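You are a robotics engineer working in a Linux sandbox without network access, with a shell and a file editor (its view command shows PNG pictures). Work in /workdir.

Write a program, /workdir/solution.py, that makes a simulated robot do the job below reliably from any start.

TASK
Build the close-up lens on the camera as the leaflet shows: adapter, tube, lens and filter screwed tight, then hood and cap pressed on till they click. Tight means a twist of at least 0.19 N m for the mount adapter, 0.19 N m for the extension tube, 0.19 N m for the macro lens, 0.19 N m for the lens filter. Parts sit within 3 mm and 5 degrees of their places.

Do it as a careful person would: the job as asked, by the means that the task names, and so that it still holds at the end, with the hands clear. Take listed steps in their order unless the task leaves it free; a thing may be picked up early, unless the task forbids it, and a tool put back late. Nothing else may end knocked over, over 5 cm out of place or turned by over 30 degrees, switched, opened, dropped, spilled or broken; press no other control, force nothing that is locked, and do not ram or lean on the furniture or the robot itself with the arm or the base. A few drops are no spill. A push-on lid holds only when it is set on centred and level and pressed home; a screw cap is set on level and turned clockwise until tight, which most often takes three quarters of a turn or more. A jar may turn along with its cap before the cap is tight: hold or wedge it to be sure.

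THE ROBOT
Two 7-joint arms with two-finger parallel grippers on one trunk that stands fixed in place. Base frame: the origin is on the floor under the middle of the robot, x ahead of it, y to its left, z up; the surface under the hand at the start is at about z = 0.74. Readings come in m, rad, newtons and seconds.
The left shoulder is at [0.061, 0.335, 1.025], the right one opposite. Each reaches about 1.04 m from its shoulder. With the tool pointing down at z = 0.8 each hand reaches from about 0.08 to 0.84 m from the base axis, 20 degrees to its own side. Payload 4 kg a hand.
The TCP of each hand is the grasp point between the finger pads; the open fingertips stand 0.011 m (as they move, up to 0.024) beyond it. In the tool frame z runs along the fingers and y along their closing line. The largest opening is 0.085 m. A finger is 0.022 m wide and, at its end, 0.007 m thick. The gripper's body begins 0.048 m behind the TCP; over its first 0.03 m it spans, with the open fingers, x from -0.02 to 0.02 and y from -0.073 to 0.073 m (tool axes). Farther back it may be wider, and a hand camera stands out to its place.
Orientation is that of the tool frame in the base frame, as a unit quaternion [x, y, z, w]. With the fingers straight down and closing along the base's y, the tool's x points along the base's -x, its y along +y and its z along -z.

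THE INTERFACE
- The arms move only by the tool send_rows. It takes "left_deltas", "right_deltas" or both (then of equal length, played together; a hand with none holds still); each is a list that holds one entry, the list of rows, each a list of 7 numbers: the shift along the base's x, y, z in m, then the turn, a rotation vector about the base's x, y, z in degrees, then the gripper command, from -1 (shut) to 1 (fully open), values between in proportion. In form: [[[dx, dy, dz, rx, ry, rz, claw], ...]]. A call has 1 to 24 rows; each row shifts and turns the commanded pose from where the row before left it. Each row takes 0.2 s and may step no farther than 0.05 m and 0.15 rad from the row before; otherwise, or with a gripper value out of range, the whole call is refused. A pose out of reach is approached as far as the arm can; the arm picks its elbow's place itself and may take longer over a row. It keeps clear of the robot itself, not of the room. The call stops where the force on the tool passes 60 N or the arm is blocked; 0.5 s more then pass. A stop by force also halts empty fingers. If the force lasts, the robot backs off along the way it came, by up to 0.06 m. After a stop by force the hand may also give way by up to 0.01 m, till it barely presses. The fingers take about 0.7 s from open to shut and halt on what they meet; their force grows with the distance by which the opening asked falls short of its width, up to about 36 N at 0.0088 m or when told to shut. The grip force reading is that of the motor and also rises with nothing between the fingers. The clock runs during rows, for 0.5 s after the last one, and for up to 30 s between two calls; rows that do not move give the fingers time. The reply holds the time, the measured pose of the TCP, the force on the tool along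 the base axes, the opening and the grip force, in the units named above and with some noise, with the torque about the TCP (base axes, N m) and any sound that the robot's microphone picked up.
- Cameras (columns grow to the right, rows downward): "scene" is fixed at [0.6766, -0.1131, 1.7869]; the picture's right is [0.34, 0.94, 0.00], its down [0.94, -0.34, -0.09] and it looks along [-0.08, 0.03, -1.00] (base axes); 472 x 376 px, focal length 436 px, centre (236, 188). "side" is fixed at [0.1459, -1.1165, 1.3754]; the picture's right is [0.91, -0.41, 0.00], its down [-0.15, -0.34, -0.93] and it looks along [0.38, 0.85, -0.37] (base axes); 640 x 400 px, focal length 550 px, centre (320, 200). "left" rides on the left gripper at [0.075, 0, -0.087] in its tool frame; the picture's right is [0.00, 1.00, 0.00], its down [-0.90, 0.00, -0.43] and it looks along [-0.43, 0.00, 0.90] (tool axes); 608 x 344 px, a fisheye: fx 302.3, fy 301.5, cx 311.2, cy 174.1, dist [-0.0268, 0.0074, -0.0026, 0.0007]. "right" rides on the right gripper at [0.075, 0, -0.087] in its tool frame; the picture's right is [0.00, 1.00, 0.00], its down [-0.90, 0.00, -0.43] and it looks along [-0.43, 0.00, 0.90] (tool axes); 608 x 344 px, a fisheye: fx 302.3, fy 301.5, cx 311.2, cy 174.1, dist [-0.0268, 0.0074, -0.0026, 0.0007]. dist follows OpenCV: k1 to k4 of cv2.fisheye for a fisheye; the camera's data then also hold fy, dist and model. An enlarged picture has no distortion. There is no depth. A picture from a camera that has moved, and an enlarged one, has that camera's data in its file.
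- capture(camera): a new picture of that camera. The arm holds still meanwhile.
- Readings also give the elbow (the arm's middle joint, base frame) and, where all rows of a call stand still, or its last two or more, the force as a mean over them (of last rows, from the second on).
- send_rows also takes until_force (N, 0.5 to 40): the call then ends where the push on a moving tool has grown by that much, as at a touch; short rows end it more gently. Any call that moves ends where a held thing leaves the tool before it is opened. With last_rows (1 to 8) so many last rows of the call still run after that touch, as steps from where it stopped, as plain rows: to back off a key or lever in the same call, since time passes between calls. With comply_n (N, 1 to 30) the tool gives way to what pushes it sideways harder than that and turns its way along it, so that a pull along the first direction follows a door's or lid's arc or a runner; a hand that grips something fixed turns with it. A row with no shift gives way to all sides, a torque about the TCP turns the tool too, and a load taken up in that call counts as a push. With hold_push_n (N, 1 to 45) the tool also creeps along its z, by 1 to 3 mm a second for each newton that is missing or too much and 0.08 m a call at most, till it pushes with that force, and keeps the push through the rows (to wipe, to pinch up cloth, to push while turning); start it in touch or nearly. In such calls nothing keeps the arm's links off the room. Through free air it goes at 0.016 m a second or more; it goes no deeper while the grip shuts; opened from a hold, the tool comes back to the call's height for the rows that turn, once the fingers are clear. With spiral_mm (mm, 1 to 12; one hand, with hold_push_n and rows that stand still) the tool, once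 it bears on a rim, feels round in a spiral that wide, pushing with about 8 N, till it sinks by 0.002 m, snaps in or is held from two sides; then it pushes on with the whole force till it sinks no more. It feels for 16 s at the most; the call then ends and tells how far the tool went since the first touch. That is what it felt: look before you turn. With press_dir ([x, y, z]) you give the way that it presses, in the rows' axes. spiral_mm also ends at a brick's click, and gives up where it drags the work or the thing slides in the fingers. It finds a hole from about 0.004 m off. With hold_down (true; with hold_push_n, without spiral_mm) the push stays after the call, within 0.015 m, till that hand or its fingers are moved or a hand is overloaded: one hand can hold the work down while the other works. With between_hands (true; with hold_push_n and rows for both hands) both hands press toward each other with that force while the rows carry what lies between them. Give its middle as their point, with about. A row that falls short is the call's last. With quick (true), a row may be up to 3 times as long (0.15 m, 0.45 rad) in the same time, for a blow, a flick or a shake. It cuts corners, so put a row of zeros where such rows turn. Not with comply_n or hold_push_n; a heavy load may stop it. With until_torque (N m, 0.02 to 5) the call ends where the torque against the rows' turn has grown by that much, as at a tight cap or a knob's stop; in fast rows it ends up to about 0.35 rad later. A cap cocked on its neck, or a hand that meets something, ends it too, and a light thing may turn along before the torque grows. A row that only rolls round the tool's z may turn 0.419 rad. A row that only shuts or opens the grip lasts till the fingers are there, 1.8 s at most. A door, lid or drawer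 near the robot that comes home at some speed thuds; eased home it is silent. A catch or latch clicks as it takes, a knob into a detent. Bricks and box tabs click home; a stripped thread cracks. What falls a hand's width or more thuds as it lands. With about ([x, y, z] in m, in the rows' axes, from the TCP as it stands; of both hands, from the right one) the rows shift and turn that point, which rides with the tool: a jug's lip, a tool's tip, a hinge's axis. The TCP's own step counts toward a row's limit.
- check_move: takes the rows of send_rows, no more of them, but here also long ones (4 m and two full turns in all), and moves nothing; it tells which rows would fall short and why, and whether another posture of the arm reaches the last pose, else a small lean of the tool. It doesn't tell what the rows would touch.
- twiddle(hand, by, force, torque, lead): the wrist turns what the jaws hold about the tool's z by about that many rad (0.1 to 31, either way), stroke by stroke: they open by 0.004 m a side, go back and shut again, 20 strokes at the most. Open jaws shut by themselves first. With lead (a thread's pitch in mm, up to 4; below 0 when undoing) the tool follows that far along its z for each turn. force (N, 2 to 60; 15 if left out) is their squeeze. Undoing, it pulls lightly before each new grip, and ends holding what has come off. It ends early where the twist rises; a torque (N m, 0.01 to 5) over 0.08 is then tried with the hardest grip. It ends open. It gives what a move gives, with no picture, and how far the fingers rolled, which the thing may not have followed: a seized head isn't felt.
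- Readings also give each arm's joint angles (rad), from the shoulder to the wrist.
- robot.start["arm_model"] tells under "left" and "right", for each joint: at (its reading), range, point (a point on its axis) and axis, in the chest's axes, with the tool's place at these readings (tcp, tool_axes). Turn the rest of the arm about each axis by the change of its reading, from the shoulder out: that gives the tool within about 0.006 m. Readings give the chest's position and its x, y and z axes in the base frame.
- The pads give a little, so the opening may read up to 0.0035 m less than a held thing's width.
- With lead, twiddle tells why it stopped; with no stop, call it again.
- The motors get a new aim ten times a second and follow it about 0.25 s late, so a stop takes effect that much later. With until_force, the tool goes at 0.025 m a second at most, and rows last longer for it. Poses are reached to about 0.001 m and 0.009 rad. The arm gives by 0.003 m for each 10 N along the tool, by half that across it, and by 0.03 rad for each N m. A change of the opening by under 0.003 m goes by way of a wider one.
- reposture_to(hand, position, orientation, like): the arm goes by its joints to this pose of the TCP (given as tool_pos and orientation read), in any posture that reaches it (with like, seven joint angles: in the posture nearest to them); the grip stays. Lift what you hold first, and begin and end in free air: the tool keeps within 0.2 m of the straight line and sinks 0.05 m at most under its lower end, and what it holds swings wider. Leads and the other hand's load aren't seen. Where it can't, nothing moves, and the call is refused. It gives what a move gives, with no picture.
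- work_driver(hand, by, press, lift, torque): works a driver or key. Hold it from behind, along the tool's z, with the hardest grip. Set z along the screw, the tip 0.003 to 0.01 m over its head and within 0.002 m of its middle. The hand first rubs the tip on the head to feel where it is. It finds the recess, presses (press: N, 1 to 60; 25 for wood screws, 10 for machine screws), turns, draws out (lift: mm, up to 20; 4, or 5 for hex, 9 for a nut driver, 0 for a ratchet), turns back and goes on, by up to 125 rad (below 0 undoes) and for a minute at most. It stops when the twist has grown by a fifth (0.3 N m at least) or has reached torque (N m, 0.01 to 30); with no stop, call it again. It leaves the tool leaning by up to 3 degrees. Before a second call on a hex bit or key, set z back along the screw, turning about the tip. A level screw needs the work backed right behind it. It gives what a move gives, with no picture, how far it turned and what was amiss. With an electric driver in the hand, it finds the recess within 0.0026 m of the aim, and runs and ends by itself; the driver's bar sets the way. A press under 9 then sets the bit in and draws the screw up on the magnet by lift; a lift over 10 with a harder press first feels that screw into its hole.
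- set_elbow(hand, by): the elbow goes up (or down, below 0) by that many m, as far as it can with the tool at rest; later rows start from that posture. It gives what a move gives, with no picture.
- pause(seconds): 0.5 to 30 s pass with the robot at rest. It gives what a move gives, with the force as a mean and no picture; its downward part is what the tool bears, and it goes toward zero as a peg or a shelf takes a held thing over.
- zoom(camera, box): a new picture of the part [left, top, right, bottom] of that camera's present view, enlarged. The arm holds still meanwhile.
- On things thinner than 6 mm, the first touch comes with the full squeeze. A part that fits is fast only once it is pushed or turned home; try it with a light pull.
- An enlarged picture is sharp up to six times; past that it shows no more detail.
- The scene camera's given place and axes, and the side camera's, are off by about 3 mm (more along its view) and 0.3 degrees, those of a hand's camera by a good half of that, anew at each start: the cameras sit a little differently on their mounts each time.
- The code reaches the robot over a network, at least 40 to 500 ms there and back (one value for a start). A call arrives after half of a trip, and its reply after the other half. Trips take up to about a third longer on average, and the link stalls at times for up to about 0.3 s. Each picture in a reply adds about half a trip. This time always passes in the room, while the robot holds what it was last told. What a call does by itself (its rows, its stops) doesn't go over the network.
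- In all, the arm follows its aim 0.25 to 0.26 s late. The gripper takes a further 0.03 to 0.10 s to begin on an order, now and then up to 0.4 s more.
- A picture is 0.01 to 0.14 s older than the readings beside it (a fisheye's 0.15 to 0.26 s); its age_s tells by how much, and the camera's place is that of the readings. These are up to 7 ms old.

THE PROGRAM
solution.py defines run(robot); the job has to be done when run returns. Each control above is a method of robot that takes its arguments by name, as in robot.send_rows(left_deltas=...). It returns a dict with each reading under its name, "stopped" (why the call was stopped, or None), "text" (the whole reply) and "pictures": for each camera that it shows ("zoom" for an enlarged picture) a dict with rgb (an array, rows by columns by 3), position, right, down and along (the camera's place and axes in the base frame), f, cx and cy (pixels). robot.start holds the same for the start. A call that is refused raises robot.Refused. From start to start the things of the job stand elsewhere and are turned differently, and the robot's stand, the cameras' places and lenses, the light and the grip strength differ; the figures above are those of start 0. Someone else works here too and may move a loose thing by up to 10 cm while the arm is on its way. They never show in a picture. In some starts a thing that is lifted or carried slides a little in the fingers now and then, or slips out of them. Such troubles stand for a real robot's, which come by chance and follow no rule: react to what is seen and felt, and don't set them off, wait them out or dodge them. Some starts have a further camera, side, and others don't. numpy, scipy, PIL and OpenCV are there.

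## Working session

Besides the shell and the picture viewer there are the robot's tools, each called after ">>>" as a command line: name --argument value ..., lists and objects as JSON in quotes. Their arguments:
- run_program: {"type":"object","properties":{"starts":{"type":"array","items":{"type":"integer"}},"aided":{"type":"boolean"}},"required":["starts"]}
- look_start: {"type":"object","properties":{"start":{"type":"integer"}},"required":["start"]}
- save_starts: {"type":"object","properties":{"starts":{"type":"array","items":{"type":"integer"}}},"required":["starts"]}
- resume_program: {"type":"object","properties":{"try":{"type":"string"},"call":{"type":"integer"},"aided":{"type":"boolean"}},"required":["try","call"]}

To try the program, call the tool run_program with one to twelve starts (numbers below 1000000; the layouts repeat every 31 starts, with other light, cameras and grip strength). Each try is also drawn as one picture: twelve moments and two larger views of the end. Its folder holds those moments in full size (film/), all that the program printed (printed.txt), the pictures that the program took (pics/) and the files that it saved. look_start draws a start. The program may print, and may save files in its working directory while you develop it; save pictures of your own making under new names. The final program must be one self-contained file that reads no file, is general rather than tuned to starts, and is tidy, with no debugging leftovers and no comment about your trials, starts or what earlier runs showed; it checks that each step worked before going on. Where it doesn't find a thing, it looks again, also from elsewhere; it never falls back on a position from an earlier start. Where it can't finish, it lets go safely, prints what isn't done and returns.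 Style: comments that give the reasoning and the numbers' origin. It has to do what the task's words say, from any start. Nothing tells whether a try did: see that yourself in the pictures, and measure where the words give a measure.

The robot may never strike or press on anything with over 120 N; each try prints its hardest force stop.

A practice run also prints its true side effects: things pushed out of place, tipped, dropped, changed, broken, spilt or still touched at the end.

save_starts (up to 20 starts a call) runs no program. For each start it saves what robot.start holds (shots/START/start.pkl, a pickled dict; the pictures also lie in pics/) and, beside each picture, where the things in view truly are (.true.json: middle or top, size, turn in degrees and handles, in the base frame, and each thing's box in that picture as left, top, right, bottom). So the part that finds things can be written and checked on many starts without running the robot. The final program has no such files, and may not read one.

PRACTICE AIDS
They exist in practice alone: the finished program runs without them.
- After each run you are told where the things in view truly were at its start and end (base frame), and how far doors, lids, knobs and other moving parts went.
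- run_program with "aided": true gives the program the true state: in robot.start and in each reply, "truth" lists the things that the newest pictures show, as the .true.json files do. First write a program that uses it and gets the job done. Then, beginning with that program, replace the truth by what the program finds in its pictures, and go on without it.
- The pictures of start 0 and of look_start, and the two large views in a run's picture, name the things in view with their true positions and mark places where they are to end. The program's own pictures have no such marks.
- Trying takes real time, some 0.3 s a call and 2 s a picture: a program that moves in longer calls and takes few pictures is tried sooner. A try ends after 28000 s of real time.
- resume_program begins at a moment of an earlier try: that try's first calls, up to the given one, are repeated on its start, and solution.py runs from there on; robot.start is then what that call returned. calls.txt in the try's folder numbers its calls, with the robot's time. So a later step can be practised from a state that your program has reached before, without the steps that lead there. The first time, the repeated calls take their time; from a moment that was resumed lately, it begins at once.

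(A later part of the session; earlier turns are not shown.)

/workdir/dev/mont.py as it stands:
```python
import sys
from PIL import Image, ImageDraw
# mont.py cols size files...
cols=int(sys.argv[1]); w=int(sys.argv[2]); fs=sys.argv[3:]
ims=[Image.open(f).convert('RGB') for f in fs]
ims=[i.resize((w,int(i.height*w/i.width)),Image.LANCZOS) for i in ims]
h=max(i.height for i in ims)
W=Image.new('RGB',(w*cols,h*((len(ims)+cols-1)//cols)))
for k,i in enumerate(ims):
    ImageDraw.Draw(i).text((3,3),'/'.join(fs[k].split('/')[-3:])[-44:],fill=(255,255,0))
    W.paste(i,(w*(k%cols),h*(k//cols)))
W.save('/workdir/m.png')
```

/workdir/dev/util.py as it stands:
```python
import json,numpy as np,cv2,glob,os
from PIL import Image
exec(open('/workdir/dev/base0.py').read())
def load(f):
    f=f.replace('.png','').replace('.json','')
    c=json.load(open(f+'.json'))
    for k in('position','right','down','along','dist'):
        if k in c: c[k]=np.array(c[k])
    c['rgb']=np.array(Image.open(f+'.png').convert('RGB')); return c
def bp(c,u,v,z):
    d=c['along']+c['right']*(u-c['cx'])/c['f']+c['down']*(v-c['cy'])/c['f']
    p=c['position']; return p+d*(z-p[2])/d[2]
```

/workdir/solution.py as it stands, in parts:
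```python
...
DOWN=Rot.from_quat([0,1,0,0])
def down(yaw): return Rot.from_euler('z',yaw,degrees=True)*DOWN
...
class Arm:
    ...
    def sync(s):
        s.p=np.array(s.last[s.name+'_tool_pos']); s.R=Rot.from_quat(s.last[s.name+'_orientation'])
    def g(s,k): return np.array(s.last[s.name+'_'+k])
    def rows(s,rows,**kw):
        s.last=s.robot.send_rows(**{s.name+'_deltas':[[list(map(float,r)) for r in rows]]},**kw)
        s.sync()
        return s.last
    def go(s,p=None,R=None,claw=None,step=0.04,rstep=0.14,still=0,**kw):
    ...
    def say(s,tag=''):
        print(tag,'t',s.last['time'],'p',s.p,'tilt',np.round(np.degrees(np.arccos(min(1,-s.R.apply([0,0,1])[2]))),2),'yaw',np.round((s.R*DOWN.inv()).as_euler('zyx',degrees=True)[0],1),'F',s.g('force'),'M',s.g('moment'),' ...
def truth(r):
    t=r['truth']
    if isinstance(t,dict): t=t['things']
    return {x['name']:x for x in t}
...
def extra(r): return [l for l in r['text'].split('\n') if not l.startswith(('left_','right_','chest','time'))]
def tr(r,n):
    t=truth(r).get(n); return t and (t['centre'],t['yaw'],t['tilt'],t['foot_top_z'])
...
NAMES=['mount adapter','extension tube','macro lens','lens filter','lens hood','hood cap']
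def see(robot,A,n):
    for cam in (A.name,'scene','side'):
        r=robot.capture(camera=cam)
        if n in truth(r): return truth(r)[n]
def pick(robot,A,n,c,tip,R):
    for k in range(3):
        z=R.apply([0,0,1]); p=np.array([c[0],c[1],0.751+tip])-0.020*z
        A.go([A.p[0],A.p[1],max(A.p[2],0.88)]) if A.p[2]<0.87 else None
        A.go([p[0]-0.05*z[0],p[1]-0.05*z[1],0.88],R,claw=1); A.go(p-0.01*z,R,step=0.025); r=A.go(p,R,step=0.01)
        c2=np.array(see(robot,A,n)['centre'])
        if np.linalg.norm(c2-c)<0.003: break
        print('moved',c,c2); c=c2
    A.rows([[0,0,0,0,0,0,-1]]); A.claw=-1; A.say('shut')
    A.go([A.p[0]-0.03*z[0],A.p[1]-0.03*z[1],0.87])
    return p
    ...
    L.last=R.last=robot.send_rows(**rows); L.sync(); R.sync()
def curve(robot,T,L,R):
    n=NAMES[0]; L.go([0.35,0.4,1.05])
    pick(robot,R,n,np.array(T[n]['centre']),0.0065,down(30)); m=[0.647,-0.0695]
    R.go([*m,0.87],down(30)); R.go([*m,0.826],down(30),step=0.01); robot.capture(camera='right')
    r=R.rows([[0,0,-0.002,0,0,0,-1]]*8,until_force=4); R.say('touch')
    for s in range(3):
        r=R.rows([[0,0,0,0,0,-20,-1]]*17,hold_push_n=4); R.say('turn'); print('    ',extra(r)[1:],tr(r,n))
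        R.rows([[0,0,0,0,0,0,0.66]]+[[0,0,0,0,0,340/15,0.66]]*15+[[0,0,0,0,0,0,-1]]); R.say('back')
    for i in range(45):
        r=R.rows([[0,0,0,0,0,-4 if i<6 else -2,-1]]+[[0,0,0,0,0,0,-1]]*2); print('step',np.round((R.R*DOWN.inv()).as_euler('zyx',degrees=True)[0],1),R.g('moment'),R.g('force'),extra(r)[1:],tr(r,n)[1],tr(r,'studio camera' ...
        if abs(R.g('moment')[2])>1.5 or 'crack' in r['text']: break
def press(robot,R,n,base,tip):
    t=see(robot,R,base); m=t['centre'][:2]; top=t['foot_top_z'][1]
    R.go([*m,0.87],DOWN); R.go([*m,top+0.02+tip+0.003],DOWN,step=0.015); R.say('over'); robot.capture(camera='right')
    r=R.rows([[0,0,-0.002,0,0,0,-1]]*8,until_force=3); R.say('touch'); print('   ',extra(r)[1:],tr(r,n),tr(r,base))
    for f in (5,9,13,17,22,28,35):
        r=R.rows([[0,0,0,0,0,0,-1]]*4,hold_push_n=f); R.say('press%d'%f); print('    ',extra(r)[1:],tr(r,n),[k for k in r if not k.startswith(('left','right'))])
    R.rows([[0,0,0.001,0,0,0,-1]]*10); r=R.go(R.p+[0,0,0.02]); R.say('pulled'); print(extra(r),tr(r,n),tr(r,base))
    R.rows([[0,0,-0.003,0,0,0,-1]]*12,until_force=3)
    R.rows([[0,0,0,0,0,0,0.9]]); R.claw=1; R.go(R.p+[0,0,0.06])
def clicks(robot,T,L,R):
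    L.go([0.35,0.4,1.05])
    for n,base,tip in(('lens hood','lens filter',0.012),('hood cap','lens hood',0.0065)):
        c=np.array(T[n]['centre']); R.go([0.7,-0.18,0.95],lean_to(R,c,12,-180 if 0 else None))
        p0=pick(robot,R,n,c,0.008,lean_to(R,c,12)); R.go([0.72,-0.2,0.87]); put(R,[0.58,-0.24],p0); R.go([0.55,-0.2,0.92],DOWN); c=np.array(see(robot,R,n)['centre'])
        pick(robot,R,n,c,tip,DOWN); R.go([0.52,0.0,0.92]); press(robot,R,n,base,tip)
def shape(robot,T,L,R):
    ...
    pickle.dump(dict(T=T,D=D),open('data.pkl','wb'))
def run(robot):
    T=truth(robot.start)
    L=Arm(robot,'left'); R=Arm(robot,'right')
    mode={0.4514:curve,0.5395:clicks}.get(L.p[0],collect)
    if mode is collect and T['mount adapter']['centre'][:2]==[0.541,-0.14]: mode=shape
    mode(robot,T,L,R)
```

```bash
cd /workdir
f(){ sed 's/; the commanded[^"'"'"']*//; s/stopped in row/row/g; s/(right hand): the//g; s/force on the tool changed by as much as was asked/FORCE/g; s/torque grew by the amount asked/TORQUE/g; s/stop None//; s/ gf [0-9.]*//; s/right joints allow a turn about the tool.s z of//; s/\[.stopped., .text.*//' $1 | tr -s ' '; }; f runs/010_start0/printed.txt | head -17; echo; f runs/010_start31/printed.txt | head -30 | cut -c1-200;  sed "s/'truth'.*//" runs/010_start62/printed.txt | head -3; grep -h -A8 leaflet shots/14/pics/*.true.json | python3 -c "
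import sys,json
for t in json.loads(sys.stdin.read().split('}]}')[0]+'}]}')['things']:
    if 'leaf' in t['name']: print(t)"
```

```text
shut t 10.8 p [ 0.5408 -0.1402 0.7784] tilt 0.26 yaw 30.3 F [-0.3 0.5 -0.4] M [0.01 0.01 0. ] w 0.0561 j7 2.531 
touch t 17.5 p [ 0.6481 -0.069 0.8235] tilt 0.41 yaw 30.1 F [-0.4 -1. 0.7] M [-0.07 0. 0. ] w 0.0561 j7 2.805 stop row 4 FORCE's line, as far along as the tool got
turn t 27.1 p [ 0.6469 -0.0697 0.8209] tilt 0.41 yaw 50.1 F [-3.9 -1.5 1.5] M [ 0. -0.06 0.02] w 0.0561 j7 -2.56 
 [] ([0.647, -0.07, 0.803], 71.0, 0, [0.793, 0.812])
back t 35.7 p [ 0.6481 -0.0685 0.8188] tilt 0.11 yaw 30.3 F [-0.2 -0.8 0.2] M [-0.02 0. 0.03] w 0.0557 j7 2.702 
turn t 45.3 p [ 0.6479 -0.0682 0.8177] tilt 0.36 yaw 50.3 F [1.5 1.1 2.3] M [-0.02 0.07 0.03] w 0.0557 j7 -2.831 
 [] ([0.647, -0.069, 0.802], 91.0, 0, [0.792, 0.811])
back t 53.5 p [ 0.6477 -0.0686 0.8159] tilt 0.34 yaw 30.4 F [-2.4 -1.3 0.7] M [ 0.04 -0.01 0.03] w 0.0557 j7 2.716 
turn t 63.1 p [ 0.6475 -0.0684 0.8159] tilt 0.11 yaw 50.4 F [-1.6 -1.9 4.6] M [-0.08 -0.02 0.1 ] w 0.0554 j7 -2.784 
 [] ([0.647, -0.069, 0.801], 108.0, 0, [0.791, 0.81])
back t 71.9 p [ 0.6482 -0.0679 0.8159] tilt 0.11 yaw 30.5 F [-0.9 -0.9 2.9] M [-0.07 -0.02 0. ] w 0.0554 j7 2.71 
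step 26.8 [-0.08 -0.14 0.22] [-2.3 -2.9 4.4] [] 105.0 -91.0 -90.0
step 22.4 [-0.18 0.04 0.16] [ 0.1 -1.6 2.7] [] 100.0 -91.0 -90.0
step 18.3 [0.01 0.02 0.08] [-1.7 -2.5 3.9] [] 96.0 -91.0 -90.0
step 14.5 [-0.01 0.04 0.06] [-1.4 -2.2 3.6] [] 92.0 -91.0 -90.0
step 10.6 [0. 0.05 0.01] [-2.1 -3.3 4.3] [] 88.0 -91.0 -90.0
step 6.7 [0. 0.01 0.08] [-1.6 -2.8 4.4] [] 84.0 -91.0 -90.0

shut t 13.8 p [ 0.7538 -0.0791 0.7793] tilt 12.25 yaw 20.0 F [-0.3 0.3 0.5] M [-0.04 0.02 0.04] w 0.054 j7 2.707 
put t 23.1 p [ 0.5759 -0.2428 0.7794] tilt 12.25 yaw 20.1 F [-0.3 -0.3 -0.3] M [ 0.01 0.01 -0.03] w 0.054 j7 2.335 stop row 5 FORCE's line, as far along as the tool got
shut t 33.7 p [ 0.5817 -0.2412 0.7839] tilt 0.11 yaw -0.3 F [ 0.4 0.4 -0.3] M [0. 0.01 0.01] w 0.0537 j7 2.236 
over t 40.9 p [0.5732 0.0421 0.7976] tilt 0.26 yaw -0.3 F [-0.3 0.4 -0.2] M [-0.03 0. 0. ] w 0.0 j7 2.039 
touch t 44.1 p [0.5725 0.0438 0.7816] tilt 0.23 yaw -0.3 F [ 0.2 1.1 -0.3] M [0. 0. 0.02] w 0.0 j7 2.03 
 [] ([0.579, -0.218, 0.766], 78.0, 0, [0.751, 0.782]) ([0.573, 0.04, 0.757], 89.0, 0, [0.751, 0.764])
press5 t 45.6 p [0.5736 0.0442 0.7817] tilt 0.11 yaw -0.3 F [ 0. -0.9 5.3] M [-0.04 0.03 0.01] w 0.0 j7 2.03 
 [] ([0.579, -0.218, 0.766], 78.0, 0, [0.751, 0.782]) 
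press9 t 47.0 p [0.5737 0.0444 0.7816] tilt 0.11 yaw -0.3 F [-0.7 -2.1 8.2] M [-0.05 0.01 0. ] w 0.0 j7 2.03 
 [] ([0.579, -0.218, 0.766], 78.0, 0, [0.751, 0.782]) 
press13 t 48.5 p [0.5738 0.0446 0.7815] tilt 0.26 yaw -0.3 F [-1.3 -1.1 12.2] M [-0.01 0.11 -0.05] w 0.0 j7 2.03 
 [] ([0.579, -0.218, 0.766], 78.0, 0, [0.751, 0.782]) 
press17 t 50.0 p [0.5742 0.0446 0.7811] tilt 0.32 yaw -0.3 F [-3.6 -3.5 18.6] M [-0.07 0.1 0.01] w 0.0 j7 2.03 
 [] ([0.579, -0.218, 0.766], 78.0, 0, [0.751, 0.782]) 
press22 t 51.5 p [0.5747 0.045 0.781 ] tilt 0.32 yaw -0.3 F [-4. -3.3 20.6] M [-0.1 0.15 -0.01] w 0.0 j7 2.03 
 [] ([0.579, -0.218, 0.766], 78.0, 0, [0.751, 0.782]) 
press28 t 52.9 p [0.575 0.0455 0.7809] tilt 0.57 yaw -0.3 F [-5. -4.2 27.8] M [-0.14 0.2 -0.01] w 0.0 j7 2.03 
 [] ([0.579, -0.218, 0.766], 78.0, 0, [0.751, 0.782]) 
press35 t 54.4 p [0.5757 0.0462 0.7808] tilt 0.65 yaw -0.3 F [-6.7 -6. 35.3] M [-0.15 0.28 0. ] w 0.0 j7 2.032 
 [] ([0.579, -0.218, 0.766], 78.0, 0, [0.751, 0.782]) 
pulled t 58.0 p [0.573 0.0435 0.787 ] tilt 0.11 yaw -0.3 F [-1.9 -0.2 0. ] M [ 0.02 -0.06 0.01] w 0.0 j7 2.039 
[": [5.934, -1.047]"] ([0.579, -0.218, 0.766], 78.0, 0, [0.751, 0.782]) ([0.574, 0.041, 0.757], 89.0, 0, [0.751, 0.764])
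shut t 71.2 p [ 0.7457 -0.1605 0.7797] tilt 12.24 yaw 14.2 F [-0.5 1. 0. ] M [-0.01 0. -0.01] w 0.0558 j7 2.627 
put t 79.0 p [ 0.5819 -0.2396 0.7883] tilt 13.39 yaw 14.2 F [ 0.4 -1.3 26.8] M [ 0.05 -0.08 -0.02] w 0.0547 j7 2.239 
shut t 90.4 p [ 0.5834 -0.2278 0.786 ] tilt 1.13 yaw 0.3 F [-0.1 6. 21.4] M [ 0.26 -0.14 0.06] w 0.0741 j7 2.262 
over t 97.9 p [ 0.5739 -0.2273 0.8115] tilt 0.0 yaw 0.0 F [-0.3 0.6 0.6] M [-0.01 0. 0.01] w 0.0566 j7 2.264 
touch t 100.4 p [ 0.5746 -0.2268 0.7965] tilt 0.11 yaw 0.0 F [-0.1 0.8 2.3] M [ 0.09 0.02 -0.03] w 0.0566 j7 2.253 
 [] ([0.573, -0.227, 0.787], 91.0, 5, [0.777, 0.797]) ([0.574, -0.227, 0.767], 79.0, 1, [0.751, 0.783])
press5 t 101.8 p [ 0.5746 -0.2266 0.7958] tilt 0.16 yaw 0.0 F [-1.1 -0.7 4.4] M [ 0.08 0. -0.05] w 0.0566 j7 2.253 
 [] ([0.574, -0.227, 0.786], 91.0, 5, [0.776, 0.797]) 
{'stopped': None, 'text': 'right hand would fall short: row 1 (row 1: joint 4 at its end (1 is at the shoulder); short by 0.144 m and 0.0 rad; no clear posture reaches the last pose from here)', 'right hand would fall short': 'row 1 (row 1: joint 4 at its end (1 is at the shoulder); short by 0.144 m and 0.0 rad; no clear posture reaches the last pose from here)', 
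{'stopped': None, 'text': 'right hand would fall short: row 1 (row 1: joint 6, 7 at its end (1 is at the shoulder); short by 0.001 m and 0.367 rad; another posture of the arm reaches the last pose)', 'right hand would fall short': 'row 1 (row 1: joint 6, 7 at its end (1 is at the shoulder); short by 0.001 m and 0.367 rad; another posture of the arm reaches the last pose)', 
{'stopped': None, 'text': 'every row is in reach', 'every row is in reach': '', 
{'name': 'close-up lens leaflet', 'centre': [0.868, -0.026, 0.873], 'size': [0.42, 0.193, 0.265], 'yaw': -93.0, 'tilt': 0, 'foot_top_z': [0.74, 1.005], 'box': [90, 245, 327, 414]}
```

```bash
cd /workdir; python3 dev/mont.py 2 760 runs/010_start62/pics/*zoom.png; ls runs/010_start62/pics/*.png
```

```text
runs/010_start62/pics/000_left.png
runs/010_start62/pics/000_right.png
runs/010_start62/pics/000_scene.png
runs/010_start62/pics/000_side.png
runs/010_start62/pics/010_right.png
runs/010_start62/pics/017_left.png
runs/010_start62/pics/018_zoom.png
runs/010_start62/pics/030_zoom.png
runs/010_start62/pics/031_right.png
runs/010_start62/pics/034_zoom.png
runs/010_start62/pics/035_right.png
runs/010_start62/pics/037_zoom.png
runs/010_start62/pics/038_right.png
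```

View /workdir/m.png

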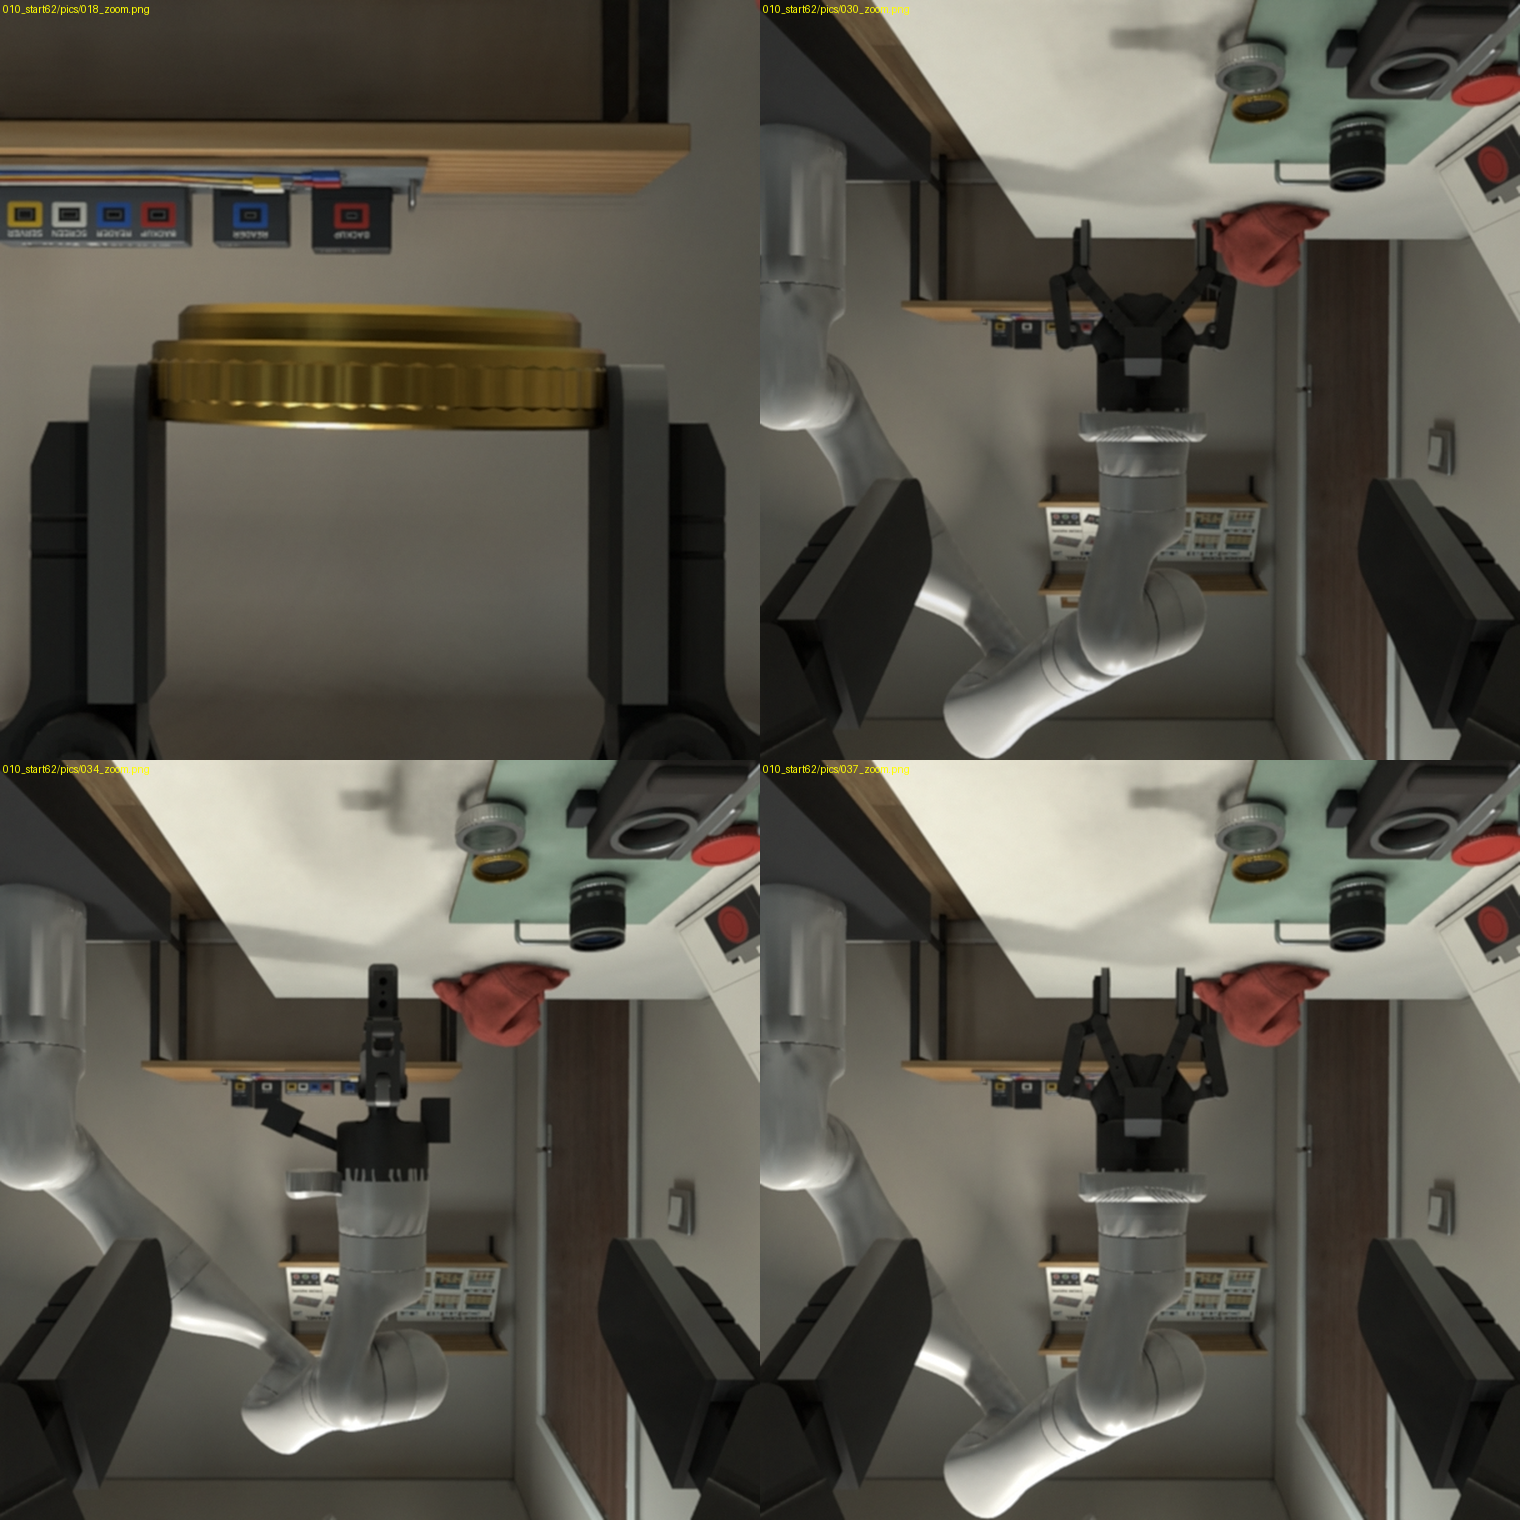

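```bash
cd /workdir; python3 - <<'E'
exec(open('/workdir/dev/util.py').read())
def pl(c,u,v,y):
    u*=608/760; v*=608/760
    d=c['along']+c['right']*(u-c['cx'])/c['f']+c['down']*(v-c['cy'])/c['f']
    p=c['position']; return p+d*(y-p[1])/d[1]
c=load('runs/010_start62/pics/034_zoom'); t=np.array([0.4504,-0.1205,0.9003])
for n,u,v,dy in [('tip',383,204,.05),('cam',262,361,0),('cam',275,341,0),('cam',304,356,0),('cam',291,378,0),('body',337,363,0),('body',428,420,0),('box',421,338,0),('box',451,382,0),('white',286,410,0),('white',286,440,0),('knuckle',360,310,.06),('knuckle',407,310,.06),('link',365,260,.06),('w',243,650,0),('w',448,610,0),('w',340,480,0),('w',426,480,0)]:
    q=pl(c,u,v-0,-0.1205+dy)-t; print(n,np.round([-q[0]*1e3,-q[2]*1e3],1))
for f,pts in(('030',[(325,220),(315,228),(290,278),(297,345),(313,262),(337,360),(337,325),(319,415),(365,375),(383,294),(447,220)]),('037',[(345,208),(333,218),(310,265),(299,333),(325,256)])):
  c=load(f'runs/010_start62/pics/{f}_zoom')
  for u,v in pts:
    q=pl(c,u,v,-0.12)-t; print(f,np.round([q[0]*1e3,-q[2]*1e3],1))
E
python3 - <<'E'
s=open('/workdir/solution.py').read()
a=s.index('def curve'); b=s.index('def press')
s=s[:a]+'''def step(R,n,deg,k,stop):
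    for i in range(k):
        r=R.rows([[0,0,0,0,0,deg,-1]]+[[0,0,0,0,0,0,-1]]*2); print('step',np.round((R.R*DOWN.inv()).as_euler('zyx',degrees=True)[0],1),R.p[2],R.g('moment'),R.g('force'),extra(r)[1:],tr(r,n)[1],tr(r,'studio camera')[1],tr(r,'lens parts board')[1])
        if abs(R.g('moment')[2])>stop or 'crack' in r['text']: break
def seat(robot,T,L,R):
    n=NAMES[0]; L.go([0.35,0.4,1.05])
    pick(robot,R,n,np.array(T[n]['centre']),0.0075,down(30)); m=[0.647,-0.0695]
    R.go([*m,0.87],down(30)); R.go([*m,0.827],down(30),step=0.01); robot.capture(camera='right')
    r=R.rows([[0,0,-0.002,0,0,0,-1]]*8,until_force=4); R.say('touch'); print(tr(r,n)); return n
def curve(robot,T,L,R):
    n=seat(robot,T,L,R)
    r=R.last=robot.twiddle(hand='right',by=20,force=15,torque=0.27,lead=1); R.sync(); R.say('tw'); print('   ',extra(r),tr(r,n))
    R.rows([[0,0,0,0,0,15,0.66]]*10); R.rows([[0,0,0,0,0,0,-1]]); R.say('shut')
    step(R,n,-4,6,1.5); step(R,n,-2,50,1.3)
def curve2(robot,T,L,R):
    n=seat(robot,T,L,R)
    r=R.last=robot.twiddle(hand='right',by=25,force=15,torque=0.3,lead=1); R.sync(); R.say('tw'); print('   ',extra(r),tr(r,n))
    R.rows([[0,0,0,0,0,0,-1]]); R.say('shut')
    step(R,n,0.5,14,1.3); step(R,n,-1,30,0.6); step(R,n,0.5,14,1.3)
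def curve3(robot,T,L,R):
    n=seat(robot,T,L,R); z=R.p[2]; m=R.p[:2].copy()
    R.rows([[0,0,-0.001,0,0,0,-1]]); R.say('push')
    for s in range(4):
        r=R.rows([[0,0,-0.001*20/360,0,0,-20,-1]]*17,until_torque=0.2); R.say('turn'); print('    ',extra(r)[1:],tr(r,n))
        if r['stopped']: break
        z-=0.001*340/360
        R.rows([[0,0,0,0,0,0,0.66]]); R.say('open'); d=(np.array([*m,z])-R.p)/15; R.rows([[*d,0,0,340/15,0.66]]*15); R.rows([[0,0,0,0,0,0,-1]]); R.say('back')
    step(R,n,-1,20,0.6)
'''+s[b:]
s=s.replace("""        pick(robot,R,n,c,tip,DOWN); R.go([0.52,0.0,0.92]); press(robot,R,n,base,tip)""","""        for k in range(3):
            pick(robot,R,n,c,tip,DOWN); R.go([0.52,0.0,0.92]); R.say('carried')
            if R.g('grip_width')>0.04: break
            c=np.array(see(robot,R,n)['centre'])
        press(robot,R,n,base,tip)""").replace("for f in (5,9,13,17,22,28,35)","for f in (5,8,11,14,17,20,23,26)")
a=s.index('def run(robot)')
s=s[:a]+'''def run(robot):
    import sys
    sys.stdout=open('log.txt','w',buffering=1)
    T=truth(robot.start)
    L=Arm(robot,'left'); R=Arm(robot,'right')
    mode={0.4514:curve,0.5395:curve3}.get(L.p[0],collect)
    if mode is collect and T['mount adapter']['centre'][:2]==[0.541,-0.14]: mode=curve2 if abs(L.p[0]-X62)<1e-4 else clicks
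    mode(robot,T,L,R)
'''
import json
s=s.replace('X62',str(json.load(open('/workdir/runs/010_start62/pics/000_left.json'))['position'][0]+0.075)).replace('<1e-4 else','<0.004 else')
open('/workdir/solution.py','w').write(s); print(s[-250:])
E
```

```text
tip [0.7 9.7]
cam [  98.1 -102.3]
cam [ 87.6 -86.1]
cam [ 64.2 -98.2]
cam [  74.6 -116. ]
body [  37.5 -103.7]
body [ -36.2 -149.6]
box [-30.3 -83.3]
box [ -54.7 -118.8]
white [  78.6 -141.9]
white [  78.5 -166.1]
knuckle [ 16.8 -68.6]
knuckle [-16.6 -68.5]
link [ 13.4 -33.1]
w [ 112.9 -336.2]
w [ -52.9 -303.3]
w [  34.8 -198.3]
w [ -34.8 -198.1]
030 [-47.6  11.5]
030 [-55.6   5.1]
030 [-75.7 -35.3]
030 [-69.9 -89.3]
030 [-57.2 -22.4]
030 [ -37.6 -101.3]
030 [-37.7 -73.1]
030 [ -52.  -145.8]
030 [ -14.9 -113.4]
030 [ -0.6 -48. ]
030 [50.8 11.9]
037 [-31.4  21.2]
037 [-41.   13.2]
037 [-59.5 -24.8]
037 [-68.2 -79.7]
037 [-47.4 -17.5]
 L=Arm(robot,'left'); R=Arm(robot,'right')
    mode={0.4514:curve,0.5395:curve3}.get(L.p[0],collect)
    if mode is collect and T['mount adapter']['centre'][:2]==[0.541,-0.14]: mode=curve2 if abs(L.p[0]-0.454)<0.004 else clicks
    mode(robot,T,L,R)
```

>>> run_program --starts '[0,31,62,93,1,5,7,10,14,17,23,28]' --aided true

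```text
start 0: the program ran to its end; ended at 164 s after 70 calls; force stops 0; side effects: macro adapter is still touched; picture: runs/011_start0/film.png
truly, at the start (base frame, m): mount adapter middle [0.541, -0.14, 0.76], turned 50.0 degrees; extension tube middle [0.654, 0.175, 0.767], turned 81.0 degrees; macro lens middle [0.669, -0.253, 0.782], turned -80.0 degrees; lens filter middle [0.573, 0.04, 0.757], turned 89.0 degrees; lens hood middle [0.758, -0.077, 0.766], turned 85.0 degrees; hood cap middle [0.75, -0.16, 0.758], turned 86.0 degrees; studio camera middle [0.659, -0.058, 0.775], turned -90.0 degrees; lens parts board middle [0.65, -0.07, 0.761], turned -90.0 degrees
truly, at the end (base frame, m): mount adapter middle [0.646, -0.069, 0.801], turned 11.0 degrees; extension tube middle [0.654, 0.175, 0.767], turned 81.0 degrees; macro lens middle [0.669, -0.253, 0.782], turned -80.0 degrees; lens filter middle [0.573, 0.04, 0.757], turned 89.0 degrees; lens hood middle [0.758, -0.077, 0.766], turned 85.0 degrees; hood cap middle [0.75, -0.16, 0.758], turned 86.0 degrees; studio camera middle [0.659, -0.057, 0.776], turned -91.0 degrees; lens parts board middle [0.65, -0.07, 0.761], turned -90.0 degrees; close-up lens leaflet middle [0.914, -0.191, 0.873], turned -91.0 degrees; yellow t-shirt middle [0.635, 0.51, 0.774]

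start 31: the program ran to its end; ended at 89 s after 41 calls; force stops 0; side effects: macro adapter is still touched; picture: runs/011_start31/film.png
truly, at the start (base frame, m): mount adapter middle [0.541, -0.14, 0.76], turned 50.0 degrees; extension tube middle [0.654, 0.175, 0.767], turned 81.0 degrees; macro lens middle [0.669, -0.253, 0.782], turned -80.0 degrees; lens filter middle [0.573, 0.04, 0.757], turned 89.0 degrees; lens hood middle [0.758, -0.077, 0.766], turned 85.0 degrees; hood cap middle [0.75, -0.16, 0.758], turned 86.0 degrees; studio camera middle [0.659, -0.058, 0.775], turned -90.0 degrees; lens parts board middle [0.65, -0.07, 0.761], turned -90.0 degrees
truly, at the end (base frame, m): mount adapter middle [0.646, -0.069, 0.801], turned 49.0 degrees; extension tube middle [0.654, 0.175, 0.767], turned 81.0 degrees; macro lens middle [0.669, -0.253, 0.782], turned -80.0 degrees; lens filter middle [0.573, 0.04, 0.757], turned 89.0 degrees; lens hood middle [0.758, -0.077, 0.766], turned 85.0 degrees; hood cap middle [0.75, -0.16, 0.758], turned 86.0 degrees; studio camera middle [0.659, -0.058, 0.775], turned -91.0 degrees; lens parts board middle [0.65, -0.07, 0.761], turned -90.0 degrees; close-up lens leaflet middle [0.914, -0.191, 0.873], turned -91.0 degrees; yellow t-shirt middle [0.635, 0.51, 0.774]

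start 62: the program ran to its end; ended at 88 s after 71 calls; force stops 0; side effects: none; picture: runs/011_start62/film.png
truly, at the start (base frame, m): mount adapter middle [0.541, -0.14, 0.76], turned 50.0 degrees; extension tube middle [0.654, 0.175, 0.767], turned 81.0 degrees; macro lens middle [0.669, -0.253, 0.782], turned -80.0 degrees; lens filter middle [0.573, 0.04, 0.757], turned 89.0 degrees; lens hood middle [0.758, -0.077, 0.766], turned 85.0 degrees; hood cap middle [0.75, -0.16, 0.758], turned 86.0 degrees; studio camera middle [0.659, -0.058, 0.775], turned -90.0 degrees; lens parts board middle [0.65, -0.07, 0.761], turned -90.0 degrees
truly, at the end (base frame, m): mount adapter middle [0.545, -0.092, 0.76], turned 124.0 degrees; extension tube middle [0.654, 0.175, 0.767], turned 81.0 degrees; macro lens middle [0.669, -0.253, 0.782], turned -80.0 degrees; lens filter middle [0.573, 0.04, 0.757], turned 89.0 degrees; lens hood middle [0.758, -0.077, 0.766], turned 85.0 degrees; hood cap middle [0.75, -0.16, 0.758], turned 86.0 degrees; studio camera middle [0.659, -0.058, 0.775], turned -90.0 degrees; lens parts board middle [0.65, -0.07, 0.761], turned -90.0 degrees; close-up lens leaflet middle [0.914, -0.191, 0.873], turned -91.0 degrees; yellow t-shirt middle [0.635, 0.51, 0.774]

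start 93: the program ran to its end; ended at 183 s after 71 calls; force stops 0; side effects: macro adapter is still touched; picture: runs/011_start93/film.png
truly, at the start (base frame, m): mount adapter middle [0.541, -0.14, 0.76], turned 50.0 degrees; extension tube middle [0.654, 0.175, 0.767], turned 81.0 degrees; macro lens middle [0.669, -0.253, 0.782], turned -81.0 degrees; lens filter middle [0.573, 0.04, 0.757], turned 89.0 degrees; lens hood middle [0.758, -0.077, 0.766], turned 85.0 degrees; hood cap middle [0.75, -0.16, 0.758], turned 86.0 degrees; studio camera middle [0.659, -0.058, 0.775], turned -90.0 degrees; lens parts board middle [0.65, -0.07, 0.761], turned -90.0 degrees
truly, at the end (base frame, m): mount adapter middle [0.646, -0.07, 0.801], turned 83.0 degrees; extension tube middle [0.654, 0.175, 0.767], turned 81.0 degrees; macro lens middle [0.669, -0.253, 0.782], turned -81.0 degrees; lens filter middle [0.573, 0.04, 0.757], turned 89.0 degrees; lens hood middle [0.758, -0.077, 0.766], turned 85.0 degrees; hood cap middle [0.75, -0.16, 0.758], turned 86.0 degrees; studio camera middle [0.659, -0.058, 0.775], turned -90.0 degrees; lens parts board middle [0.65, -0.07, 0.761], turned -90.0 degrees; close-up lens leaflet middle [0.914, -0.191, 0.873], turned -91.0 degrees; yellow t-shirt middle [0.635, 0.509, 0.774]

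start 1: the program ran to its end; ended at 97 s after 60 calls; force stops 0; side effects: none; picture: runs/011_start1/film.png
truly, at the start (base frame, m): mount adapter middle [0.751, -0.221, 0.76], turned -90.0 degrees; extension tube middle [0.636, -0.256, 0.767], turned 137.0 degrees; macro lens middle [0.76, -0.075, 0.782], turned -151.0 degrees; lens filter middle [0.55, -0.045, 0.757], turned 23.0 degrees; lens hood middle [0.633, 0.109, 0.766], turned -172.0 degrees; hood cap middle [0.563, -0.424, 0.757], turned 154.0 degrees; yellow t-shirt middle [0.635, 0.46, 0.774]; studio camera middle [0.659, -0.108, 0.775], turned -90.0 degrees; lens parts board middle [0.65, -0.12, 0.761], turned -90.0 degrees
truly, at the end (base frame, m): mount adapter middle [0.751, -0.221, 0.76], turned -90.0 degrees; extension tube middle [0.579, -0.222, 0.767], turned 129.0 degrees; macro lens middle [0.76, -0.075, 0.782], turned -151.0 degrees; lens filter middle [0.55, -0.045, 0.757], turned 23.0 degrees; lens hood middle [0.633, 0.109, 0.766], turned -172.0 degrees; hood cap middle [0.563, -0.424, 0.757], turned 154.0 degrees; studio camera middle [0.659, -0.108, 0.775], turned -90.0 degrees; lens parts board middle [0.65, -0.12, 0.761], turned -90.0 degrees; close-up lens leaflet middle [0.927, -0.217, 0.873], turned -94.0 degrees; yellow t-shirt middle [0.635, 0.46, 0.774]

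start 5: the program ran to its end; ended at 70 s after 60 calls; force stops 0; side effects: none; picture: runs/011_start5/film.png
truly, at the start (base frame, m): mount adapter middle [0.456, 0.146, 0.752], turned 49.0 degrees; extension tube middle [0.698, 0.254, 0.767], turned -88.0 degrees; macro lens middle [0.647, -0.175, 0.782], turned -144.0 degrees; lens filter middle [0.566, 0.199, 0.757], turned -52.0 degrees; lens hood middle [0.74, 0.114, 0.761], turned -122.0 degrees; hood cap middle [0.544, -0.132, 0.758], turned -99.0 degrees; studio camera middle [0.609, -0.008, 0.775], turned -90.0 degrees; lens parts board middle [0.6, -0.02, 0.761], turned -90.0 degrees
truly, at the end (base frame, m): mount adapter middle [0.456, 0.146, 0.752], turned 49.0 degrees; extension tube middle [0.698, 0.254, 0.767], turned -88.0 degrees; macro lens middle [0.647, -0.175, 0.782], turned -144.0 degrees; lens filter middle [0.566, 0.199, 0.757], turned -52.0 degrees; lens hood middle [0.74, 0.114, 0.761], turned -122.0 degrees; hood cap middle [0.544, -0.132, 0.758], turned -99.0 degrees; studio camera middle [0.609, -0.008, 0.775], turned -90.0 degrees; lens parts board middle [0.6, -0.02, 0.761], turned -90.0 degrees; close-up lens leaflet middle [0.896, -0.13, 0.873], turned -88.0 degrees; yellow t-shirt middle [0.585, 0.559, 0.774]

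start 7: the program ran to its end; ended at 73 s after 60 calls; force stops 0; side effects: none; picture: runs/011_start7/film.png
truly, at the start (base frame, m): mount adapter middle [0.635, -0.075, 0.76], turned 137.0 degrees; extension tube middle [0.514, 0.173, 0.763], turned 19.0 degrees; macro lens middle [0.543, -0.039, 0.782], turned 89.0 degrees; lens filter middle [0.78, 0.033, 0.754], turned -116.0 degrees; lens hood middle [0.551, 0.057, 0.766], turned 100.0 degrees; hood cap middle [0.721, -0.142, 0.758], turned -86.0 degrees; studio camera middle [0.659, 0.042, 0.775], turned -90.0 degrees; lens parts board middle [0.65, 0.03, 0.761], turned -90.0 degrees
truly, at the end (base frame, m): mount adapter middle [0.635, -0.075, 0.76], turned 137.0 degrees; extension tube middle [0.514, 0.173, 0.763], turned 19.0 degrees; macro lens middle [0.543, -0.039, 0.782], turned 89.0 degrees; lens filter middle [0.78, 0.033, 0.754], turned -116.0 degrees; lens hood middle [0.551, 0.057, 0.766], turned 100.0 degrees; hood cap middle [0.721, -0.142, 0.758], turned -86.0 degrees; studio camera middle [0.659, 0.042, 0.775], turned -90.0 degrees; lens parts board middle [0.65, 0.03, 0.761], turned -90.0 degrees; close-up lens leaflet middle [0.94, -0.09, 0.873], turned -90.0 degrees; red t-shirt middle [0.644, -0.539, 0.774]; yellow t-shirt middle [0.635, 0.61, 0.774]

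start 10: the program ran to its end; ended at 79 s after 60 calls; force stops 0; side effects: none; picture: runs/011_start10/film.png
truly, at the start (base frame, m): mount adapter middle [0.5, -0.232, 0.749], turned 91.0 degrees; extension tube middle [0.76, -0.172, 0.767], turned 47.0 degrees; macro lens middle [0.549, -0.051, 0.782], turned 111.0 degrees; lens filter middle [0.526, 0.204, 0.756], turned 106.0 degrees; lens hood middle [0.752, 0.131, 0.766], turned 25.0 degrees; hood cap middle [0.537, -0.149, 0.758], turned -34.0 degrees; studio camera middle [0.659, -0.058, 0.775], turned -90.0 degrees; lens parts board middle [0.65, -0.07, 0.761], turned -90.0 degrees
truly, at the end (base frame, m): mount adapter middle [0.5, -0.232, 0.749], turned 91.0 degrees; extension tube middle [0.76, -0.172, 0.767], turned 47.0 degrees; macro lens middle [0.549, -0.051, 0.782], turned 111.0 degrees; lens filter middle [0.526, 0.204, 0.756], turned 106.0 degrees; lens hood middle [0.752, 0.131, 0.766], turned 25.0 degrees; hood cap middle [0.537, -0.149, 0.758], turned -34.0 degrees; studio camera middle [0.659, -0.058, 0.775], turned -90.0 degrees; lens parts board middle [0.65, -0.07, 0.761], turned -90.0 degrees; close-up lens leaflet middle [0.934, -0.128, 0.873], turned -89.0 degrees; yellow t-shirt middle [0.635, 0.51, 0.774]

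start 14: the program ran to its end; ended at 91 s after 60 calls; force stops 0; side effects: none; picture: runs/011_start14/film.png
truly, at the start (base frame, m): mount adapter middle [0.649, -0.106, 0.76], turned 36.0 degrees; extension tube middle [0.677, 0.342, 0.767], turned 46.0 degrees; macro lens middle [0.485, -0.128, 0.782], turned -92.0 degrees; lens filter middle [0.546, 0.422, 0.746], turned 179.0 degrees; lens hood middle [0.492, 0.152, 0.766], turned 21.0 degrees; hood cap middle [0.498, -0.004, 0.758], turned 4.0 degrees; studio camera middle [0.609, 0.092, 0.775], turned -90.0 degrees; lens parts board middle [0.6, 0.08, 0.761], turned -90.0 degrees; close-up lens leaflet middle [0.868, -0.026, 0.873], turned -93.0 degrees; red t-shirt middle [0.594, -0.49, 0.774]
truly, at the end (base frame, m): mount adapter middle [0.649, -0.106, 0.76], turned 36.0 degrees; extension tube middle [0.677, 0.342, 0.767], turned 46.0 degrees; macro lens middle [0.485, -0.128, 0.782], turned -92.0 degrees; lens filter middle [0.546, 0.422, 0.746], turned 179.0 degrees; lens hood middle [0.492, 0.152, 0.766], turned 21.0 degrees; hood cap middle [0.498, -0.004, 0.758], turned 4.0 degrees; studio camera middle [0.609, 0.092, 0.775], turned -90.0 degrees; lens parts board middle [0.6, 0.08, 0.761], turned -90.0 degrees; close-up lens leaflet middle [0.868, -0.026, 0.873], turned -93.0 degrees; yellow t-shirt middle [0.585, 0.659, 0.774]

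start 17: the program ran to its end; ended at 89 s after 60 calls; force stops 0; side effects: none; picture: runs/011_start17/film.png
truly, at the start (base frame, m): mount adapter middle [0.652, -0.317, 0.76], turned -4.0 degrees; extension tube middle [0.519, 0.121, 0.764], turned -117.0 degrees; macro lens middle [0.728, -0.17, 0.782], turned 152.0 degrees; lens filter middle [0.637, 0.105, 0.757], turned 104.0 degrees; lens hood middle [0.8, 0.175, 0.755], turned 41.0 degrees; hood cap middle [0.578, -0.324, 0.757], turned 0.0 degrees; studio camera middle [0.659, -0.008, 0.775], turned -90.0 degrees; lens parts board middle [0.65, -0.02, 0.761], turned -90.0 degrees
truly, at the end (base frame, m): mount adapter middle [0.652, -0.317, 0.76], turned -4.0 degrees; extension tube middle [0.519, 0.121, 0.764], turned -117.0 degrees; macro lens middle [0.728, -0.17, 0.782], turned 152.0 degrees; lens filter middle [0.637, 0.105, 0.757], turned 104.0 degrees; lens hood middle [0.8, 0.175, 0.755], turned 41.0 degrees; hood cap middle [0.578, -0.324, 0.757], turned 0.0 degrees; studio camera middle [0.659, -0.008, 0.775], turned -90.0 degrees; lens parts board middle [0.65, -0.02, 0.761], turned -90.0 degrees; close-up lens leaflet middle [0.936, -0.124, 0.873], turned -94.0 degrees; yellow t-shirt middle [0.635, 0.56, 0.774]

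start 23: the program ran to its end; ended at 80 s after 60 calls; force stops 0; side effects: none; picture: runs/011_start23/film.png
truly, at the start (base frame, m): mount adapter middle [0.712, 0.028, 0.76], turned 131.0 degrees; extension tube middle [0.696, 0.265, 0.767], turned 146.0 degrees; macro lens middle [0.685, -0.183, 0.782], turned -95.0 degrees; lens filter middle [0.475, 0.119, 0.756], turned 140.0 degrees; lens hood middle [0.617, 0.156, 0.766], turned 129.0 degrees; hood cap middle [0.477, 0.001, 0.757], turned 180.0 degrees; studio camera middle [0.609, 0.042, 0.775], turned -90.0 degrees; lens parts board middle [0.6, 0.03, 0.761], turned -90.0 degrees
truly, at the end (base frame, m): mount adapter middle [0.712, 0.028, 0.76], turned 131.0 degrees; extension tube middle [0.696, 0.265, 0.767], turned 146.0 degrees; macro lens middle [0.685, -0.183, 0.782], turned -95.0 degrees; lens filter middle [0.475, 0.119, 0.756], turned 140.0 degrees; lens hood middle [0.617, 0.156, 0.766], turned 129.0 degrees; hood cap middle [0.477, 0.001, 0.757], turned 180.0 degrees; studio camera middle [0.609, 0.042, 0.775], turned -90.0 degrees; lens parts board middle [0.6, 0.03, 0.761], turned -90.0 degrees; close-up lens leaflet middle [0.877, -0.039, 0.873], turned -88.0 degrees; red t-shirt middle [0.594, -0.54, 0.774]; yellow t-shirt middle [0.585, 0.609, 0.774]

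start 28: the program ran to its end; ended at 73 s after 60 calls; force stops 0; side effects: none; picture: runs/011_start28/film.png
truly, at the start (base frame, m): mount adapter middle [0.545, -0.217, 0.749], turned -87.0 degrees; extension tube middle [0.557, -0.078, 0.759], turned -36.0 degrees; macro lens middle [0.731, -0.364, 0.782], turned 95.0 degrees; lens filter middle [0.695, 0.002, 0.757], turned -115.0 degrees; lens hood middle [0.605, 0.16, 0.766], turned -107.0 degrees; hood cap middle [0.814, -0.269, 0.758], turned 113.0 degrees; studio camera middle [0.709, -0.108, 0.775], turned -90.0 degrees; lens parts board middle [0.7, -0.12, 0.761], turned -90.0 degrees
truly, at the end (base frame, m): mount adapter middle [0.545, -0.217, 0.749], turned -87.0 degrees; extension tube middle [0.557, -0.078, 0.759], turned -36.0 degrees; macro lens middle [0.731, -0.364, 0.782], turned 95.0 degrees; lens filter middle [0.695, 0.002, 0.757], turned -115.0 degrees; lens hood middle [0.605, 0.16, 0.766], turned -107.0 degrees; hood cap middle [0.814, -0.269, 0.758], turned 113.0 degrees; studio camera middle [0.709, -0.108, 0.775], turned -90.0 degrees; lens parts board middle [0.7, -0.12, 0.761], turned -90.0 degrees; close-up lens leaflet middle [0.996, -0.232, 0.873], turned -91.0 degrees
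```

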